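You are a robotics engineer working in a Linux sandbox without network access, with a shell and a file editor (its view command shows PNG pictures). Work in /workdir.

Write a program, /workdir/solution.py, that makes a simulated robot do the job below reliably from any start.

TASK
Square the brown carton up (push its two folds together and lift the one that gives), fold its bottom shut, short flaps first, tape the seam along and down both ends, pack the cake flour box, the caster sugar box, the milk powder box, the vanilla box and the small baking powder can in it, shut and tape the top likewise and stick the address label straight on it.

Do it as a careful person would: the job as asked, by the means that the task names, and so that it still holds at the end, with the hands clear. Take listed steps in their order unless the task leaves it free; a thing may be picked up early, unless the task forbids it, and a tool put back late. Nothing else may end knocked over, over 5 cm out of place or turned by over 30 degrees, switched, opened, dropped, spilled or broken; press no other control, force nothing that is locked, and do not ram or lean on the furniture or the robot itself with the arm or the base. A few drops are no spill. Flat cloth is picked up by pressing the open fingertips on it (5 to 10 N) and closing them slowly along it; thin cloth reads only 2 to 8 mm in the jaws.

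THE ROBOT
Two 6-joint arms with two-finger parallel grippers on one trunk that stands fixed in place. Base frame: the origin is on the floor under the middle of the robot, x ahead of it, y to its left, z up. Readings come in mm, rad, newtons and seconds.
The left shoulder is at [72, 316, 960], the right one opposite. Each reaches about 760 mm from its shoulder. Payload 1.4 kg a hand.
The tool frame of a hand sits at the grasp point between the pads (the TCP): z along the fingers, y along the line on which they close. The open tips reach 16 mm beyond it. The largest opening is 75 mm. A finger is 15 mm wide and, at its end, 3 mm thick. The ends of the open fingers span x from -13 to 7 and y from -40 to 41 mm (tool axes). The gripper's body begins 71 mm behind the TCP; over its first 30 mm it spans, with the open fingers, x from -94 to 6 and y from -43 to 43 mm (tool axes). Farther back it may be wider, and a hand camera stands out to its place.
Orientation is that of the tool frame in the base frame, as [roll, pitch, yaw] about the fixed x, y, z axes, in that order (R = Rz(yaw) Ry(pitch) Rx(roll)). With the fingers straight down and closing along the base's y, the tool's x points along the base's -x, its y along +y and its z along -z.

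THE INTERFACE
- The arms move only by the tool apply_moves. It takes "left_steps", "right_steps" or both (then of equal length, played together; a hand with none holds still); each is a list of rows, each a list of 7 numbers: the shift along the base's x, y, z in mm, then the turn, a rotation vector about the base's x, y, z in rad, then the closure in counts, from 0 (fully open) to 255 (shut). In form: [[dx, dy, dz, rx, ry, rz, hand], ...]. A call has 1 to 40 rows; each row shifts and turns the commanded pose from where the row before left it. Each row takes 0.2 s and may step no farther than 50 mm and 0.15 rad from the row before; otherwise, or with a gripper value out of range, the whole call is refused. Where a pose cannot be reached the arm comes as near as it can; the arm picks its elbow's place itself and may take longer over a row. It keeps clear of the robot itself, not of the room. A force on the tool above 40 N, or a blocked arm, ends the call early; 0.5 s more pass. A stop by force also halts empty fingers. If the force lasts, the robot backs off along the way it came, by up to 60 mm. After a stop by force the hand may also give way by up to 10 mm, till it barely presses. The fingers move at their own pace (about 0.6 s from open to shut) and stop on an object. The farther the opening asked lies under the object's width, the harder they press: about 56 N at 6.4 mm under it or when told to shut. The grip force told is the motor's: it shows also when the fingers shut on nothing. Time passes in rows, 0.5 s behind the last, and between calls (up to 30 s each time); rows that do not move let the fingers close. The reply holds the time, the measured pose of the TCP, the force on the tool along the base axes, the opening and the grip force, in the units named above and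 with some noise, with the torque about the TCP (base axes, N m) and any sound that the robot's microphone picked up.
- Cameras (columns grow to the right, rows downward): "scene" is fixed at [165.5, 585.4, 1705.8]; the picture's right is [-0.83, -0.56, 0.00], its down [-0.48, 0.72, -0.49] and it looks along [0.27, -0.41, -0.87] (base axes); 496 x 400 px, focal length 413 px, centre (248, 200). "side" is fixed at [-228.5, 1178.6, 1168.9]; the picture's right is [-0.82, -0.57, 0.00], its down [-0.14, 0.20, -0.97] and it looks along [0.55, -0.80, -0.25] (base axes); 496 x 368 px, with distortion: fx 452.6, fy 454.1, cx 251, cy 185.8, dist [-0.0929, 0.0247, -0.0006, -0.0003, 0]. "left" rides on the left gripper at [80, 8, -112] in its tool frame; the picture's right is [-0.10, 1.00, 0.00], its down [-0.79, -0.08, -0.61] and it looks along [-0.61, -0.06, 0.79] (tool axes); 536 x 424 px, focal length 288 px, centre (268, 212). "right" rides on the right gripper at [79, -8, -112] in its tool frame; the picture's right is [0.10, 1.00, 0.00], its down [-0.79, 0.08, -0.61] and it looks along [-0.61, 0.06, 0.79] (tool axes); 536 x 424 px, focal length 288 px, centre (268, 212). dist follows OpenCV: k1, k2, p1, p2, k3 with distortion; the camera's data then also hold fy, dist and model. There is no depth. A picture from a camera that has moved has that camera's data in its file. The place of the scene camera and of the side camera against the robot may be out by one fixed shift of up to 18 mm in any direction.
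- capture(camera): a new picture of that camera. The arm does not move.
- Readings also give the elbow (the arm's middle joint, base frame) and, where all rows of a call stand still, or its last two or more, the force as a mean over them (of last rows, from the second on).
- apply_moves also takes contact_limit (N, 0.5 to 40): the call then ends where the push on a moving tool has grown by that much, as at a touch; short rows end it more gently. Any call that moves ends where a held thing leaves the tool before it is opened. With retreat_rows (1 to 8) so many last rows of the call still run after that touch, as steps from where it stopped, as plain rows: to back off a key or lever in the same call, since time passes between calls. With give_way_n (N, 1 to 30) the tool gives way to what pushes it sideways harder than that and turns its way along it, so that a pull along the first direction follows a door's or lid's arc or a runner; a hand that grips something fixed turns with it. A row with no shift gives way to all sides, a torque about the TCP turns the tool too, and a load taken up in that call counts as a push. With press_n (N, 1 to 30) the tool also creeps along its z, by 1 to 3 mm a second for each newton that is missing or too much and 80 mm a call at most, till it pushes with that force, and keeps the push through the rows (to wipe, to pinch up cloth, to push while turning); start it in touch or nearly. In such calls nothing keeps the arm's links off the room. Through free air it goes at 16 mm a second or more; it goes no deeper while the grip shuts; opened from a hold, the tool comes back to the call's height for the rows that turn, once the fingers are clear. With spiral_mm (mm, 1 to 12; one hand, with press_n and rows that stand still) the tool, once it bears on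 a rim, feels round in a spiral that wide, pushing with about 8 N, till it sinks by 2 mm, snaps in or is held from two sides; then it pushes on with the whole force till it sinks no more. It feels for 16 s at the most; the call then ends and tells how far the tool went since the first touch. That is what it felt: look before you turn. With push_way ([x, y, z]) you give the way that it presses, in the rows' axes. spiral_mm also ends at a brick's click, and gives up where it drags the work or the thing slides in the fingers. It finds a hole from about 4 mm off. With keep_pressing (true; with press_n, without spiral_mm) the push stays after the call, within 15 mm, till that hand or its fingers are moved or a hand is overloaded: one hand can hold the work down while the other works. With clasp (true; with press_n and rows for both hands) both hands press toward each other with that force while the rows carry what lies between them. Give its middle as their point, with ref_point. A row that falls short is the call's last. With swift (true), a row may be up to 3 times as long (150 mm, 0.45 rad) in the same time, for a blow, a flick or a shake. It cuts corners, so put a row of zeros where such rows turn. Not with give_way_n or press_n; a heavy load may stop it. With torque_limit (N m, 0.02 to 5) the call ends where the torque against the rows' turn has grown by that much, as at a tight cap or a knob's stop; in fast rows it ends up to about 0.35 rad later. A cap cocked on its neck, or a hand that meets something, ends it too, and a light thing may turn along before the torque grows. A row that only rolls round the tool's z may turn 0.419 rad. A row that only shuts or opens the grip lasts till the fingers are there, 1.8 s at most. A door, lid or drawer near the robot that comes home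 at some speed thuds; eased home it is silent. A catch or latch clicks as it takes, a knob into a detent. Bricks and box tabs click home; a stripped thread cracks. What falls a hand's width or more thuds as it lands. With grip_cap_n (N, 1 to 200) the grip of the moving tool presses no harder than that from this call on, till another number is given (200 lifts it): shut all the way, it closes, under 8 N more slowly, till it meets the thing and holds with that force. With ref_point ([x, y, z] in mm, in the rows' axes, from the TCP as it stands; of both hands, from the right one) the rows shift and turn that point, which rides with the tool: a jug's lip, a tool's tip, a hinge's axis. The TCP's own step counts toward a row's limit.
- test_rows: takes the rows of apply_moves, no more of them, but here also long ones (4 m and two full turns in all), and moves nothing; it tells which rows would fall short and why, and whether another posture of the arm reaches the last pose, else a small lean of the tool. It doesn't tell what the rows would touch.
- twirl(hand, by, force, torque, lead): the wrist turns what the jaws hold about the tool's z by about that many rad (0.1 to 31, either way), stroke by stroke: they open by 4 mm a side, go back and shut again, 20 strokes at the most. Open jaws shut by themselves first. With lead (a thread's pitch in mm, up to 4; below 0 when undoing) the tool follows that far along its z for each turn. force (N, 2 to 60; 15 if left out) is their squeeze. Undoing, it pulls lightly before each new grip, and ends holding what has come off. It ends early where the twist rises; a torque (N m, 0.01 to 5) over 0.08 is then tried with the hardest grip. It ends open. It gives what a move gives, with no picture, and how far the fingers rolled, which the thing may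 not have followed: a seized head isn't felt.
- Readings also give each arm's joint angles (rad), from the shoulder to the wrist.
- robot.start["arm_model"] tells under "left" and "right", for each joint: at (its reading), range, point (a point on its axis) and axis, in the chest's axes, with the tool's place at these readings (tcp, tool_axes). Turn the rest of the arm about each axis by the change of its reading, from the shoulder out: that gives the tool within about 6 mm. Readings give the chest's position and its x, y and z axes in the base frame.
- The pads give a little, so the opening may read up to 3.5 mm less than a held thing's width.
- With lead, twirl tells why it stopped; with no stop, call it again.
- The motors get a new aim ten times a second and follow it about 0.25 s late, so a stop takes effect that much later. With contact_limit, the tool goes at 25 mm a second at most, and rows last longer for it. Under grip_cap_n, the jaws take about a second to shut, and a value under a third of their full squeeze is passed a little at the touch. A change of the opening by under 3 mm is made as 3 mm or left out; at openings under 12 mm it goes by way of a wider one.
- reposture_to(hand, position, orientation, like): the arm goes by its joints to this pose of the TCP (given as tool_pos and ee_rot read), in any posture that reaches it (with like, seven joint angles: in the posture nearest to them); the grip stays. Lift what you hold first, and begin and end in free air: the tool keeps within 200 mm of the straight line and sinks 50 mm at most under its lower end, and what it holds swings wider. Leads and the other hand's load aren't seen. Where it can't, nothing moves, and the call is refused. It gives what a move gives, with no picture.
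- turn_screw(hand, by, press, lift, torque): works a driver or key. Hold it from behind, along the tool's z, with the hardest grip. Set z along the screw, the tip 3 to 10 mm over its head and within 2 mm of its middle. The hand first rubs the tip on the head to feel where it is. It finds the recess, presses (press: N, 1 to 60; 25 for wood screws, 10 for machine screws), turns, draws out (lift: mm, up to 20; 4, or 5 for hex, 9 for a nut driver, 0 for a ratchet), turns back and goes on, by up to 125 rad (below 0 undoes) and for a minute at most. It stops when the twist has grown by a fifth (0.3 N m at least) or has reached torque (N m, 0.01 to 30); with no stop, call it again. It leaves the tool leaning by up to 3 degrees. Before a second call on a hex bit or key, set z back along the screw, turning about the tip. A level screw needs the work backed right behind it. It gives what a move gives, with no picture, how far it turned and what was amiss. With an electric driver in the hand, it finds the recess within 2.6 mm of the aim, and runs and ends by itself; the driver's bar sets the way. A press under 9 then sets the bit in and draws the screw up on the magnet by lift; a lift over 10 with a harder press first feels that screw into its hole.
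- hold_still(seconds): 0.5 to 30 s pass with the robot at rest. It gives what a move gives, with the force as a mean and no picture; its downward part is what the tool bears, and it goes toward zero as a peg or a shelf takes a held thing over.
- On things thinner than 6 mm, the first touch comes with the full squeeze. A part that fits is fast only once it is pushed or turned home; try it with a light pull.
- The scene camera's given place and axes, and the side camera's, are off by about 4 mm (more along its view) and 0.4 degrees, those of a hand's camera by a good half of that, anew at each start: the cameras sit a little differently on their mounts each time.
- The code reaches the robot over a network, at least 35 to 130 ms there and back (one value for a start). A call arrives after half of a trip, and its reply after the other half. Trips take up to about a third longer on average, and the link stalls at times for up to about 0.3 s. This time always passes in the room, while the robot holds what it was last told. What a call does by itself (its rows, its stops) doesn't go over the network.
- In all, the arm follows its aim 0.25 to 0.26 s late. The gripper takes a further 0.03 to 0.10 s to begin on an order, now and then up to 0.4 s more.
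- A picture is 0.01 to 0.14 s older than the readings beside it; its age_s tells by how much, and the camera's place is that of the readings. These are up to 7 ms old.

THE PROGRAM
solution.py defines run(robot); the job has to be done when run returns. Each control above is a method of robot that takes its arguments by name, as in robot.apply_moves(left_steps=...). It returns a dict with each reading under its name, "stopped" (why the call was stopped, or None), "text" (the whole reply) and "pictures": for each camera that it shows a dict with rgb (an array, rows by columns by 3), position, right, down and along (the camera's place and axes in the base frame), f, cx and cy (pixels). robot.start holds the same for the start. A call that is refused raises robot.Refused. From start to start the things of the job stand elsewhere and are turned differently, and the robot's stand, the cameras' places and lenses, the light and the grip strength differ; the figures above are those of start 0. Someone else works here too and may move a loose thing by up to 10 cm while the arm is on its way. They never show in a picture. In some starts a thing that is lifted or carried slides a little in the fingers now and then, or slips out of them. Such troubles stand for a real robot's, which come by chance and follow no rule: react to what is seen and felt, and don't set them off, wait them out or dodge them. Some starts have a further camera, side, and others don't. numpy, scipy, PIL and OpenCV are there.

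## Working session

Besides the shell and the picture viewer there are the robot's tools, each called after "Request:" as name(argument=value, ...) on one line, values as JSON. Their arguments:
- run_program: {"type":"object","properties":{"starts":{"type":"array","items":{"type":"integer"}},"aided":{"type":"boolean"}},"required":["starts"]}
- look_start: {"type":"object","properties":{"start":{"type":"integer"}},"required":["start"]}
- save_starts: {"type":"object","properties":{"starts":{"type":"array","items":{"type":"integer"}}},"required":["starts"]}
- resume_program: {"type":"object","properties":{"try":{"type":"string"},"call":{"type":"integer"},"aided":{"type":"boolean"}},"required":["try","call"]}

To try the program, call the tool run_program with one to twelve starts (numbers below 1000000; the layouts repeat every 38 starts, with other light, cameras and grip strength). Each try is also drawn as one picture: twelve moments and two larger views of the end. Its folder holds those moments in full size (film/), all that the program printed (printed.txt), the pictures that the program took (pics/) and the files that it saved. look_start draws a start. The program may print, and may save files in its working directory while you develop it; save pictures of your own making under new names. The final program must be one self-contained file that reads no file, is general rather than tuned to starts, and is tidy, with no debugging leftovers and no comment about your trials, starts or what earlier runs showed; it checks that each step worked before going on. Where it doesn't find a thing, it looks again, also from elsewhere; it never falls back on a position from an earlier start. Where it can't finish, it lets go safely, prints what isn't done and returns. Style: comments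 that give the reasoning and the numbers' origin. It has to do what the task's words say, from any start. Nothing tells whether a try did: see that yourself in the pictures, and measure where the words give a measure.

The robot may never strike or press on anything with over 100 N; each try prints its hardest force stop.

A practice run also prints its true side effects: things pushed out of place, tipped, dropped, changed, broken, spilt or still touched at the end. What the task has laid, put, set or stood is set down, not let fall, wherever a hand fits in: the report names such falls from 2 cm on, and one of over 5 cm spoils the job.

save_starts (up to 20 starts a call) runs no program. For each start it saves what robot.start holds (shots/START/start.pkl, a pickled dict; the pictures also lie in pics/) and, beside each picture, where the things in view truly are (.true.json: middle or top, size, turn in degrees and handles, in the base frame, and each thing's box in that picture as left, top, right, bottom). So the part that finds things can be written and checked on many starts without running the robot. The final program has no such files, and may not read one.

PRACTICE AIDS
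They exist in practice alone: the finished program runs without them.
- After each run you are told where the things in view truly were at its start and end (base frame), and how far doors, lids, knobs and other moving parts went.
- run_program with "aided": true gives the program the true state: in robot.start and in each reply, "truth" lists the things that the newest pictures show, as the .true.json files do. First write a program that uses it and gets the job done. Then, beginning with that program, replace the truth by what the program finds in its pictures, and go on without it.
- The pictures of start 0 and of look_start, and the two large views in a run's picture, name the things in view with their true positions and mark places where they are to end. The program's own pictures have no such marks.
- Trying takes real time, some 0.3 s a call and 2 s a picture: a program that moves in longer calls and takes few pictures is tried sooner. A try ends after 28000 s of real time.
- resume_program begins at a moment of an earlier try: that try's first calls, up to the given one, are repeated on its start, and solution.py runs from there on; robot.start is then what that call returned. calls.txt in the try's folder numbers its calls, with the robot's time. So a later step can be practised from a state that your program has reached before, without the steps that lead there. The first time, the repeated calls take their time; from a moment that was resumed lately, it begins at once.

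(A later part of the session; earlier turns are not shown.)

Request:
resume_program(try="053_start36", call=220, aided=true)

```text
start 36: the program ran to its end; ended at 448 s after 61 calls; force stops 0; side effects: kit gun is still touched; kit carton back bottom is still touched; kit carton front bottom is still touched; picture: runs/057_start36/film.png
truly, at the start (base frame, mm): brown carton middle [423.0, 95.0, 742.0], turned -88.0 degrees; cake flour box middle [457.0, 333.0, 764.0], turned -170.0 degrees; brown carton inside top [379.0, 94.0, 818.0], turned -88.0 degrees; caster sugar box middle [442.0, 417.0, 761.0], turned -170.0 degrees; milk powder box middle [472.0, 500.0, 759.0], turned -170.0 degrees; vanilla box middle [455.0, 566.0, 758.0], turned -170.0 degrees; small baking powder can middle [365.0, 514.0, 764.0], turned -170.0 degrees; address label middle [393.0, -417.0, 823.0], turned -88.0 degrees; brown carton back bottom flap middle [338.0, -57.0, 751.0], turned to 0.0 degrees (shut 90.0, open 0.0); brown carton front bottom flap middle [334.0, 92.0, 742.0], turned to 0.0 degrees (shut 90.0, open 0.0); brown carton left bottom flap middle [337.0, 128.0, 748.0], turned to 0.0 degrees (shut 90.0, open 0.0); brown carton back wall middle [427.0, -55.0, 751.0], turned to 178.0 degrees (shut 90.0, open 0.0); brown carton left wall middle [422.0, 130.0, 748.0], turned to 2.0 degrees (shut 90.0, open 0.0); brown carton back top flap middle [516.0, -53.0, 751.0], turned to 0.0 degrees (shut 90.0, open 0.0); brown carton front top flap middle [512.0, 97.0, 742.0], turned to 0.0 degrees (shut 90.0, open 0.0); brown carton left top flap middle [507.0, 132.0, 748.0], turned to 0.0 degrees (shut 90.0, open 0.0)
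truly, at the end (base frame, mm): brown carton middle [389.0, 18.0, 866.0], turned -60.0 degrees; cake flour box middle [457.0, 333.0, 764.0], turned -170.0 degrees; brown carton inside top [455.0, 57.0, 911.0], turned -60.0 degrees; caster sugar box middle [442.0, 417.0, 761.0], turned -170.0 degrees; milk powder box middle [472.0, 500.0, 759.0], turned -170.0 degrees; vanilla box middle [455.0, 566.0, 758.0], turned -170.0 degrees; small baking powder can middle [365.0, 514.0, 764.0], turned -170.0 degrees; address label middle [393.0, -417.0, 823.0], turned -88.0 degrees; brown carton left bottom flap middle [419.0, 117.0, 913.0], turned to 90.2 degrees (shut 90.0, open 0.0); brown carton left wall middle [401.0, 151.0, 866.0], turned to 87.5 degrees (shut 90.0, open 0.0); brown carton front bottom flap middle [422.0, 38.0, 917.0], turned to 90.3 degrees (shut 90.0, open 0.0); red tape gun middle [545.0, -83.0, 991.0], turned 119.0 degrees; brown carton back bottom flap middle [492.0, 71.0, 917.0], turned to 90.3 degrees (shut 90.0, open 0.0); brown carton back wall middle [525.0, 91.0, 866.0], turned to 92.5 degrees (shut 90.0, open 0.0); brown carton left top flap middle [400.0, 151.0, 781.0], turned to -0.0 degrees (shut 90.0, open 0.0); brown carton right bottom flap middle [495.0, -8.0, 913.0], turned to 90.0 degrees (shut 90.0, open 0.0)
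truly, parts that move: brown carton back bottom flap turns from 90 (shut) to 0 (open) degrees: 0 at the start, 0 to 90.3 on the way, 90.3 at the end; brown carton front bottom flap turns from 90 (shut) to 0 (open) degrees: 0 at the start, 0 to 90.3 on the way, 90.3 at the end; brown carton left bottom flap turns from 90 (shut) to 0 (open) degrees: 0 at the start, 0 to 90.2 on the way, 90.2 at the end; brown carton back wall turns from 90 (shut) to 0 (open) degrees: 178 at the start, 92.4 to 178 on the way, 92.5 at the end; brown carton left wall turns from 90 (shut) to 0 (open) degrees: 2 at the start, 2 to 87.6 on the way, 87.5 at the end; brown carton back top flap turns from 90 (shut) to 0 (open) degrees: 0 at the start, 0 to 0 on the way, 0 at the end; brown carton front top flap turns from 90 (shut) to 0 (open) degrees: 0 at the start, 0 to 0 on the way, 0 at the end; brown carton left top flap turns from 90 (shut) to 0 (open) degrees: 0 at the start, 0 to 0 on the way, -0 at the end
```

```bash
cd /workdir && cat $(ls -d runs/*|tail -1)/log.txt | sed 's/slip.*F/F/' | cut -c1-170
```

```text
--- psi -55 F 1
wall #223 roller [-125.2   -0.9  -55. ] true [-126.9    1.3  -56.6] axis [-0.9  0.9] psi -56 F [-5.2  3.4 -6.1]
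up #225 roller [-125.4    0.5  -17.7] true [-127.5    2.9  -18.1] axis [-0.7  0.3] psi -56 F [-1.3 -1.1 -7.1]
--- psi -55 F 2
wall #229 roller [-125.1   -0.3  -54.1] true [-127.4    1.7  -54.6] axis [-1.1  0.6] psi -56 F [-5.8  3.8 -6.2]
up #231 roller [-125.3    2.2  -17.7] true [-127.1    3.7  -19.1] axis [-1. -0.] psi -56 F [-1.7 -1.5 -7.3]
--- psi -55 F 3
wall #235 roller [-124.7   -1.2  -53.2] true [-127.2    0.6  -55.7] axis [-1.2  0.5] psi -56 F [-6.6  4.  -6.1]
up #237 roller [-125.3    0.5  -15. ] true [-127.7    1.   -17.7] axis [-1.5  0.2] psi -56 F [-4.2 -0.6 -8.4]
--- psi -55 F 4.5
wall #241 roller [-124.7   -0.3  -53.8] true [-126.9    1.1  -54.6] axis [-0.9  0.8] psi -56 F [-7.5  3.5 -6.6]
   ! 242 apply_moves heard: rip
up #243 roller [-125.1    2.7  -14.5] true [-126.9    4.5  -16.2] axis [-0.7 -0.2] psi -56 F [-4.3 -0.8 -7.2]
   ! 244 apply_moves heard: snap
--- psi -35 F 6
wall #247 roller [-123.5    0.1  -53. ] true [-127.    -0.9  -54.9] axis [-1.5  1.2] psi -36 F [-8.4  4.  -4.4]
   ! 248 apply_moves heard: rip
up #249 roller [-122.8    3.3  -12.7] true [-126.7    3.1  -16.2] axis [-1.2 -0.2] psi -36 F [-5.6 -0.8 -8.2]
   ! 250 apply_moves heard: snap
--- psi -15 F 6
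wall #253 roller [-122.4    2.   -49.8] true [-128.     2.3  -52.4] axis [-1.5  0.4] psi -15 F [-8.   4.5 -4.1]
   ! 254 apply_moves heard: rip
up #255 roller [-122.2    4.9  -10.1] true [-125.2    4.3  -11. ] axis [-1.5 -0.5] psi -16 F [-6.6 -1.3 -6.7]
   ! 256 apply_moves heard: snap
--- psi -45 F 6
wall #259 roller [-123.2    0.5  -55.4] true [-127.5    0.4  -59.2] axis [-1.2  1.3] psi -45 F [-8.9  3.8 -5.1]
   ! 260 apply_moves heard: rip
up #261 roller [-123.3    3.7  -13.4] true [-125.2    4.2  -16. ] axis [-0.9  0.1] psi -46 F [-5.5 -0.5 -6.9]
   ! 262 apply_moves heard: snap
   ! 264 apply_moves heard: rip
top #265 roller [-88.5   7.5  14.2] true [-92.7   6.   13.9] axis [-1.7 -0.6] psi 10 F [0.1 2.5 5.2]
   ! 266 apply_moves heard: rip, rip
mid #267 roller [-8.3  3.1 15.4] true [-14.9   1.   13.9] axis [-2.  -0.5] psi 10 F [-2.1 -4.5 -0.5]
psi-20 #269 roller [-16.5   2.2  18. ] true [-17.3   2.6  16.3] axis [-1.4 -0.8] psi -20 F [ 0.6 -0.  -1. ]
psi-35 #271 roller [-17.4   1.6  17. ] true [-17.5   1.6  14.7] axis [-1.4 -0.5] psi -35 F [ 1.3  0.7 -1.7]
psi-45 #273 roller [-20.2   1.   21. ] true [-19.    1.3  18.8] axis [-1.5 -0.6] psi -45 F [-0.3 -0.1 -1.3]
psi-52 #275 roller [-24.6   6.9  29.4] true [-24.2   6.2  29. ] axis [-0.9 -2.2] psi -52 F [ 0.5 -0.1 -0.1]
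psi-58 #277 roller [-26.7   9.   37.7] true [-27.9   9.4  36. ] axis [-0.2 -3.2] psi -57 F [-1.7  0.4 -0.1]
psi-64 #279 roller [-31.7  12.4  44.4] true [-33.3  12.7  44.6] axis [ 0.5 -4.1] psi -63 F [-2.5 -0.1  0.6]
lift #281 roller [-15.3  10.2  50.3] true [-15.8   9.5  46.7] axis [-0.4 -2.2] psi -60 F [-1.3 -0.1 -5.9]
```

```bash
cd /workdir && ls && wc -l src/*.py ex.py dev.py
```

```text
__pycache__
ba.py
ba_008_start3.pkl
ba_008_start36.pkl
big3.pkl
big36.pkl
boxfit.py
build.py
crop.py
dev.py
ex.py
g.py
geo.py
gshape.py
kfit.py
kfit2.py
kin.py
lagf.py
last.py
lib0.py
mock.py
montage.py
mv.py
pics
rect.py
runs
shots
sid.py
sid2.pkl
sid2.py
sol.py
solution.py
src
start0
t1.py
t10.py
t11.py
t12.py
t2.py
t3.py
t4.py
t5.py
t6.py
t7.py
t7b.py
t8.py
t9.py
t_cal.py
truth.py
v
  157 src/a_base.py
  247 src/b_robot.py
  118 src/b_room.py
  176 src/c_calib.py
   49 src/d_carton.py
  220 ex.py
  100 dev.py
 1067 total
```

```bash
cd /workdir && cat src/a_base.py src/b_robot.py
```

```text
from itertools import product

import cv2
import numpy as np
from scipy.optimize import least_squares
from scipy.sparse.csgraph import dijkstra
from scipy.spatial.distance import cdist
from scipy.spatial.transform import Rotation

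# ----------------------------------------------------------------------------------------------
# Geometry. Lengths in mm; a pose is (point, rotation matrix) in the base frame.
# ----------------------------------------------------------------------------------------------
X, Y, Z = np.eye(3)
LEFT, RIGHT = "left", "right"
SIDE = {LEFT: 1, RIGHT: -1}
OTHER = {LEFT: RIGHT, RIGHT: LEFT}


class Trouble(Exception):
    """A step could not be brought about; the message says which."""


def vec(*values):
    return np.array(values, float)


def unit(v):
    return np.asarray(v, float) / np.linalg.norm(v)


def turned(rotvec):
    return cv2.Rodrigues(np.asarray(rotvec, float))[0]


def rot(axis, degrees):
    return turned(unit(axis) * np.radians(degrees))


def rotvec(R):
    return Rotation.from_matrix(R).as_rotvec()


def cross(a, b):
    return vec(a[1] * b[2] - a[2] * b[1], a[2] * b[0] - a[0] * b[2], a[0] * b[1] - a[1] * b[0])


def frame(z, x=None, y=None):
    """Axes with z as given, and x (or y) as near to the given direction as it can be."""
    z = unit(z)
    if y is None:
        y = cross(z, x)
    x = unit(cross(y, z))
    return np.column_stack([x, cross(z, x), z])


# ----------------------------------------------------------------------------------------------
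# The arms. robot.start["arm_model"], turned back to all joints at zero, gives these figures.
# ----------------------------------------------------------------------------------------------
JOINT_RANGE = np.array([[-2.583, 3.019], [-1.536, 2.059], [0.035, 3.054],
                        [-1.536, 1.536], [0.035, 3.107], [-2.059, 2.059]])
UPPER_ARM, FOREARM, FOREARM_KINK, WRIST_LINK = 264.0, np.hypot(245, 60), np.arctan2(60, 245), 74.0
WRIST_TO_TCP = vec(44, 0, 166.3)
JOINT_LEVER = vec(400, 400, 330, 230, 170, 110)    # about how far a radian of each joint moves the hand


def chain(hand, q):
    """Tool pose at joint angles q, and a point on each joint's axis with that axis."""
    s = SIDE[hand]
    out, across = vec(np.cos(q[0]), -s * np.sin(q[0]), 0), vec(s * np.sin(q[0]), np.cos(q[0]), 0)

    def leaning(angle):
        return out * np.sin(angle) + Z * np.cos(angle)

    foot = vec(60, 300 * s, 960)
    shoulder = foot + 20 * out
    elbow = shoulder + UPPER_ARM * leaning(q[1])
    knuckle = elbow + FOREARM * leaning(q[1] + q[2] - FOREARM_KINK)
    link, normal = leaning(q[1] + q[2] + q[3]), leaning(q[1] + q[2] + q[3] + np.pi / 2)
    wrist = knuckle + WRIST_LINK * link
    z = link * np.sin(q[4]) - s * across * np.cos(q[4])
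    x = normal * np.cos(q[5]) - s * cross(z, normal) * np.sin(q[5])
    R = np.column_stack([x, cross(z, x), z])
    points = np.array([foot, shoulder, elbow, knuckle, wrist, wrist])
    axes = np.array([-s * Z, across, across, across, -s * normal, -s * z])
    return wrist + R @ WRIST_TO_TCP, R, points, axes


def pose_at(hand, q):
    return chain(hand, q)[:2]


def joints_for(hand, p, R):
    """Joint angles for a tool pose, and the room (rad) left to the nearest limit; < 0: no reach."""
    s = SIDE[hand]
    wrist = p - R @ WRIST_TO_TCP - vec(60, 300 * s, 960)
    azimuth = np.arctan2(wrist[1], wrist[0])
    out = vec(np.cos(azimuth), np.sin(azimuth), 0)
    z = R[:, 2]
    pitch = np.arctan2(z @ out, z[2])
    if pitch < -1:
        pitch += 2 * np.pi
    normal = out * np.cos(pitch) - Z * np.sin(pitch)
    r, h = wrist @ out - 20 - WRIST_LINK * np.sin(pitch), wrist[2] - WRIST_LINK * np.cos(pitch)
    span = np.hypot(r, h)
    bend = np.arccos(np.clip((span ** 2 - UPPER_ARM ** 2 - FOREARM ** 2) / (2 * UPPER_ARM * FOREARM), -1, 1))
    q2 = np.arctan2(r, h) - np.arctan2(FOREARM * np.sin(bend), UPPER_ARM + FOREARM * np.cos(bend))
    q3 = bend + FOREARM_KINK
    q = vec(-s * azimuth, q2, q3, pitch - q2 - q3, np.arccos(np.clip(-s * (z @ cross(Z, out)), -1, 1)),
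            -s * np.arctan2(-(R[:, 1] @ normal), R[:, 0] @ normal))
    # The last 8 mm before the arm is stretched straight count as out of reach.
    room = min((q - JOINT_RANGE[:, 0]).min(), (JOINT_RANGE[:, 1] - q).min(), (UPPER_ARM + FOREARM - 8 - span) / 100)
    return q, room


def torques(hand, q, force, at):
    """Joint torques (N m) from a force (N) at a point given in tool axes."""
    p, R, points, axes = chain(hand, q)
    return np.einsum("ij,ij->i", np.cross((p + R @ at - points) / 1000, force), axes)


def own_weight(hand, q):
    """Joint torques (N m) from the links' weight; the masses (kg) are those usual for such an arm."""
    p, R, points, axes = chain(hand, q)
    links = [(1.24, (points[1] + points[2]) / 2), (0.85, (points[2] + points[3]) / 2),
             (0.46, 0.2 * points[3] + 0.8 * points[4]), (0.35, points[4] + 35 * R[:, 2]),
             (0.70, p + R @ vec(-40, 0, -85))]
    total = np.zeros(6)
    for k, (mass, centre) in enumerate(links):
        lever = (centre - points[:k + 2]) / 1000
        total[:k + 2] += 9.81 * mass * (lever[:, 0] * axes[:k + 2, 1] - lever[:, 1] * axes[:k + 2, 0])
    return total


class View:
    """A picture with the pose of its camera (axes: right, down, along)."""

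    def __init__(self, picture):
        self.rgb = np.ascontiguousarray(picture["rgb"])
        self.p = vec(*picture["position"])
        self.R = Rotation.from_matrix(np.array([picture["right"], picture["down"], picture["along"]]).T).as_matrix()
        self.f = picture["f"]
        # Pixel centres lie at whole numbers here, half a pixel off the camera's own count.
        self.centre = vec(picture["cx"], picture["cy"]) - 0.5
        self.free = np.ones(self.rgb.shape[:2], bool)
        self.hand = None

    def project(self, points):
        local = (np.asarray(points) - self.p) @ self.R
        return self.centre + self.f * local[..., :2] / np.maximum(local[..., 2:], 1.0)

    def rays(self, pixels):
        flat = (np.asarray(pixels, float) - self.centre) / self.f
        return np.concatenate([flat, np.ones(flat.shape[:-1] + (1,))], -1) @ self.R.T

    def on_level(self, pixels, z):
        rays = self.rays(pixels)
        return self.p + rays * ((z - self.p[2]) / np.minimum(rays[..., 2:], -1e-3))
# ----------------------------------------------------------------------------------------------
# Moving the soft arms to true poses.
# ----------------------------------------------------------------------------------------------
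# A joint comes to rest this far behind its command (measured on free moves, rad).
FRICTION_LAG = np.radians([0.35, 0.75, 0.9, 0.85, 0.8, 0.65])
# Motor torque for each radian of lag (N m), from the lag under known loads.
STIFFNESS = vec(80, 80, 80, 10, 10, 10)
# Give of the gears between a motor and its link (rad for each N m), from bundle-adjusted pictures.
GEAR_GIVE = np.radians([0.04, 0.04, 0.04, 0.35, 0.8, 0.5])
OPEN, SHUT = 0, 255


def jaws(width):
    """The closure in counts for an opening in mm."""
    return int(round(255 * (1 - np.clip(width, 0, 75) / 75)))


class Arm:
    """What is known of one arm: how its true joints differ from the read ones, and its command."""

    def __init__(self, hand, reading):
        self.hand = hand
        self.offset = np.zeros(6)    # true minus read joint angles, found from pictures
        self.give = GEAR_GIVE.copy()
        self.mount = np.zeros(6)     # error of the camera's stated place (mm) and turn (rad), tool axes
        self.bias = np.zeros(6)      # lag that friction and load don't explain, learnt while moving
        self.way = np.zeros(6)       # the direction in which each joint moved last
        self.load = (0.0, np.zeros(3))    # weight (N) in the hand and its centre in tool axes
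        self.held = None             # its shape, as balls in tool axes
        self.push = np.zeros(3)      # force (N) that it is to exert
        self.touch = vec(-3, 0, 16)  # the point, in tool axes, with which it does so
        self.grip = jaws(reading[hand + "_grip_width"])
        self.read(reading)
        self.command = self.read_pose
        self.aim = self.pose()

    def read(self, reading):
        h = self.hand
        self.read_pose = (vec(*reading[h + "_tool_pos"]), Rotation.from_euler("xyz", reading[h + "_ee_rot"]).as_matrix())
        self.q = joints_for(h, *self.read_pose)[0]
        self.force = vec(*reading.get(h + "_mean force", reading[h + "_contact_force"]))
        self.twist = vec(*reading[h + "_torque"])
        self.width = reading[h + "_grip_width"]

    def load_torque(self, q):
        return torques(self.hand, q, -self.load[0] * Z, self.load[1]) - torques(self.hand, q, self.push, self.touch)

    def true_minus_read(self, q):
        return self.offset + self.give * (own_weight(self.hand, q) + self.load_torque(q))

    def pose(self):
        """The true pose of the tool."""
        return pose_at(self.hand, self.q + self.true_minus_read(self.q))

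    def point(self, in_tool):
        p, R = self.pose()
        return p + R @ in_tool

    def reading_for(self, pose):
        """The joint readings at which the tool truly has this pose."""
        q = joints_for(self.hand, *pose)[0]
        return q - self.true_minus_read(q)

    def room(self, pose):
        return joints_for(self.hand, *pose_at(self.hand, self.reading_for(pose)))[1]

    def balls(self, q=None):
        return arm_balls(self.hand, joints_for(self.hand, *self.aim)[0] if q is None else q, self.width, self.held)

    def command_for(self, q):
        return q + self.bias + self.way * FRICTION_LAG - self.load_torque(q) / STIFFNESS

    def row_to(self, command):
        (p0, R0), (p1, R1) = self.command, command
        self.command = command
        return [*map(float, p1 - p0), *map(float, rotvec(R1 @ R0.T)), int(round(self.grip))]


def between(a, b, t):
    return a[0] + (b[0] - a[0]) * t, turned(rotvec(b[1] @ a[1].T) * t) @ a[1]


def distance(a, b):
    return max(np.linalg.norm(a[0] - b[0]), 250 * np.linalg.norm(rotvec(a[1] @ b[1].T)))


def spaced(way, count=None):
    """Evenly spaced postures along a way through joint space, some 30 mm apart unless a count is given."""
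    gone = np.r_[0, np.cumsum(np.linalg.norm(np.diff(way, axis=0) * JOINT_LEVER, axis=1) + 1e-6)]
    at = np.linspace(0, gone[-1], 1 + (count or int(gone[-1] / 30) + 1))[1:]
    return np.column_stack([np.interp(at, gone, joint) for joint in np.transpose(way)])


class Robot:
    """Both arms, moved along true poses."""

    def __init__(self, link):
        self.link = link
        self.arm = {hand: Arm(hand, link.start) for hand in SIDE}
        self.reading = link.start
        self.room = Room()

    def send(self, rows, **options):
        """Play rows for one hand or both; False if a force stopped them."""
        count = len(next(iter(rows.values())))
        for first in range(0, count, 40):
            steps = {hand + "_steps": r[first:first + 40] for hand, r in rows.items()}
            self.reading = self.link.apply_moves(**steps, **options)
            for arm in self.arm.values():
                arm.read(self.reading)
            if self.reading["stopped"]:
                for hand in rows:
                    arm = self.arm[hand]
                    arm.command, arm.aim = arm.read_pose, arm.pose()
                return False
        return True

    def follow(self, paths, speed=150.0, wait=0, **options):
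        """Lead the hands through their lists of waypoints (of equal length) in straight lines.

        A waypoint is a pose, to which the force that the hand is to exert and then its closure may
        be added. speed is in mm/s, a radian of turn counting as 250 mm. wait rows stand still at the end.
        """
        points = {hand: [] for hand in paths}
        last = {hand: (*self.arm[hand].aim, self.arm[hand].push, self.arm[hand].grip) for hand in paths}
        for step in zip(*paths.values()):
            far = max(distance(point, last[hand]) for hand, point in zip(paths, step))
            count = max(1, int(np.ceil(far / min(0.2 * speed, 32.0) - 0.1)))
            for hand, point in zip(paths, step):
                a, b = last[hand], (*point, *last[hand][len(point):])
                points[hand] += [(*between(a, b, t), a[2] + (b[2] - a[2]) * t, a[3] + (b[3] - a[3]) * t)
                                 for t in np.arange(1, count + 1) / count]
                last[hand] = b
        for hand in paths:
            for point in points[hand]:
                if self.arm[hand].room(point[:2]) < -0.03:
                    raise Trouble(f"the {hand} arm cannot reach {np.round(point[0])}")
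        commands = {}
        for hand in paths:
            arm = self.arm[hand]
            turning_point = arm.reading_for(arm.aim)
            commands[hand] = []
            for p, R, push, grip in points[hand] + points[hand][-1:] * wait:
                arm.aim, arm.push = (p, R), push
                q = arm.reading_for(arm.aim)
                # The allowance for friction swings over as a joint turns back, within 0.4 degrees.
                arm.way = np.clip(arm.way + (q - turning_point) / 0.0035, -1, 1)
                turning_point = q
                commands[hand].append((*pose_at(hand, np.clip(arm.command_for(q), *(JOINT_RANGE + [0.01, -0.01]).T)), grip))
        return self.play(commands, **options)

    def play(self, commands, **options):
        """Send commanded poses (and closures) as rows, splitting steps over the limits of 50 mm and 0.15 rad."""
        rows = {hand: [] for hand in commands}
        for step in zip(*commands.values()):
            starts = [self.arm[hand].command for hand in commands]
            parts = int(max(max(np.linalg.norm(b[0] - a[0]) / 49, np.linalg.norm(rotvec(b[1] @ a[1].T)) / 0.148)
                            for a, b in zip(starts, step))) + 1
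            for hand, a, b in zip(commands, starts, step):
                arm = self.arm[hand]
                arm.grip = b[2] if len(b) > 2 else arm.grip
                rows[hand] += [arm.row_to(between(a, b, (k + 1) / parts)) for k in range(parts)]
        return self.send(rows, **options)

    def line(self, hand, p=None, R=None, push=None, **options):
        arm = self.arm[hand]
        pose = [now if new is None else new for new, now in zip((p, R, push), (*arm.aim, arm.push))]
        return self.follow({hand: [pose]}, **options)

    def shift(self, hand, by, **options):
        return self.line(hand, self.arm[hand].aim[0] + by, **options)

    def arc(self, hand, pose, start=None, count=6):
        """Poses on the way that turns all joints evenly, which stays within their ranges."""
        q0, q1 = (joints_for(hand, *end[:2])[0] for end in (start or self.arm[hand].aim, pose))
        return [pose_at(hand, q0 + (q1 - q0) * k / count) for k in range(1, count)] + [pose]

    def swing(self, goals, **options):
        return self.follow({hand: self.arc(hand, pose) for hand, pose in goals.items()}, **options)

    def travel(self, goals, speed=220.0, **options):
        """Take hands to their goals by free ways: together if they stay apart, else one after the other."""
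        if len(goals) == 2:
            ways = {hand: self.room.route(self.arm[hand], goal, None) for hand, goal in goals.items()}
            count = max(len(spaced(way)) for way in ways.values())
            ways = {hand: spaced(way, count) for hand, way in ways.items()}
            apart = [apartness(self.arm[LEFT].balls(a), self.arm[RIGHT].balls(b)) for a, b in zip(ways[LEFT], ways[RIGHT])]
            if min(apart) >= min(35, apart[0] - 2, apart[-1] - 2):
                return self.follow({hand: [pose_at(hand, q) for q in way] for hand, way in ways.items()}, speed, **options)
        # The hand whose goal lies farther from the other hand goes first.
        for hand in sorted(goals, key=lambda h: -apartness(self.arm[h].balls(joints_for(h, *goals[h][:2])[0]), self.arm[OTHER[h]].balls())):
            way = spaced(self.room.route(self.arm[hand], goals[hand], self.arm[OTHER[hand]].balls()))
            self.follow({hand: [pose_at(hand, q) for q in way]}, speed, **options)

    def settle(self, *hands, within=1.5, tries=3):
        """In free air: nudge the joints that friction has left off their aim."""
        for _ in range(tries):
            commands = {}
            for hand in hands:
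                arm = self.arm[hand]
                p, R = arm.pose()
                if max(np.linalg.norm(p - arm.aim[0]), 120 * np.linalg.norm(rotvec(R @ arm.aim[1].T))) < within:
                    continue
                q = arm.reading_for(arm.aim)
                error = q - arm.q
                off = np.abs(error) > np.radians([0.1, 0.12, 0.12, 0.25, 0.25, 0.4])
                onward = off & (error * arm.way > 0)
                arm.bias = np.clip(arm.bias + np.where(onward, 0.9 * error, 0.4 * error * off), -0.06, 0.06)
                arm.way = np.where(off & ~onward, 0.8 * np.sign(error), arm.way)
                commands[hand] = [pose_at(hand, arm.command_for(q))] * 2
            if not commands:
                return
            self.play(commands)

    def grip(self, closures, wait=2, **options):
        for hand, closure in closures.items():
            self.arm[hand].grip = closure
        return self.play({hand: [self.arm[hand].command] * wait for hand in closures}, **options)

    def look(self, hand):
        """A picture from a hand's camera, placed by the arm's true pose."""
        arm = self.arm[hand]
        view = View(self.link.capture(camera=hand)["pictures"][hand])
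        p, R = arm.read_pose
        view.hand, view.q, view.torque = hand, arm.q, own_weight(hand, arm.q) + arm.load_torque(arm.q)
        view.on_tool = R.T @ (view.p - p), R.T @ view.R
        view.free = clear_of_fingers(view.rgb.shape[:2], arm.width)
        place(view, arm)
        return view


def place(view, arm, play=0.0):
    """Set a hand picture's pose from its joint readings; play is an extra turn of each joint."""
    p, R = pose_at(view.hand, view.q + arm.offset + arm.give * view.torque + play)
    view.p = p + R @ (view.on_tool[0] + arm.mount[:3])
    view.R = R @ turned(arm.mount[3:]) @ view.on_tool[1]


def clear_of_fingers(shape, width):
    """Where a hand's picture is not hidden by its own gripper (outlines read off such pictures)."""
    hidden = np.zeros(shape, np.uint8)
    hidden[295:] = 1
    inward = 2.0 * (75 - width) / 2
    for side in (-1, 1):
        outline = [(76 - inward, 156), (58 - inward, 172), (58 - 1.3 * inward, 300), (250 - 2.2 * inward, 300)]
        cv2.fillConvexPoly(hidden, np.int32([(268 + side * u, v) for u, v in outline]), 1)
    return hidden == 0
```

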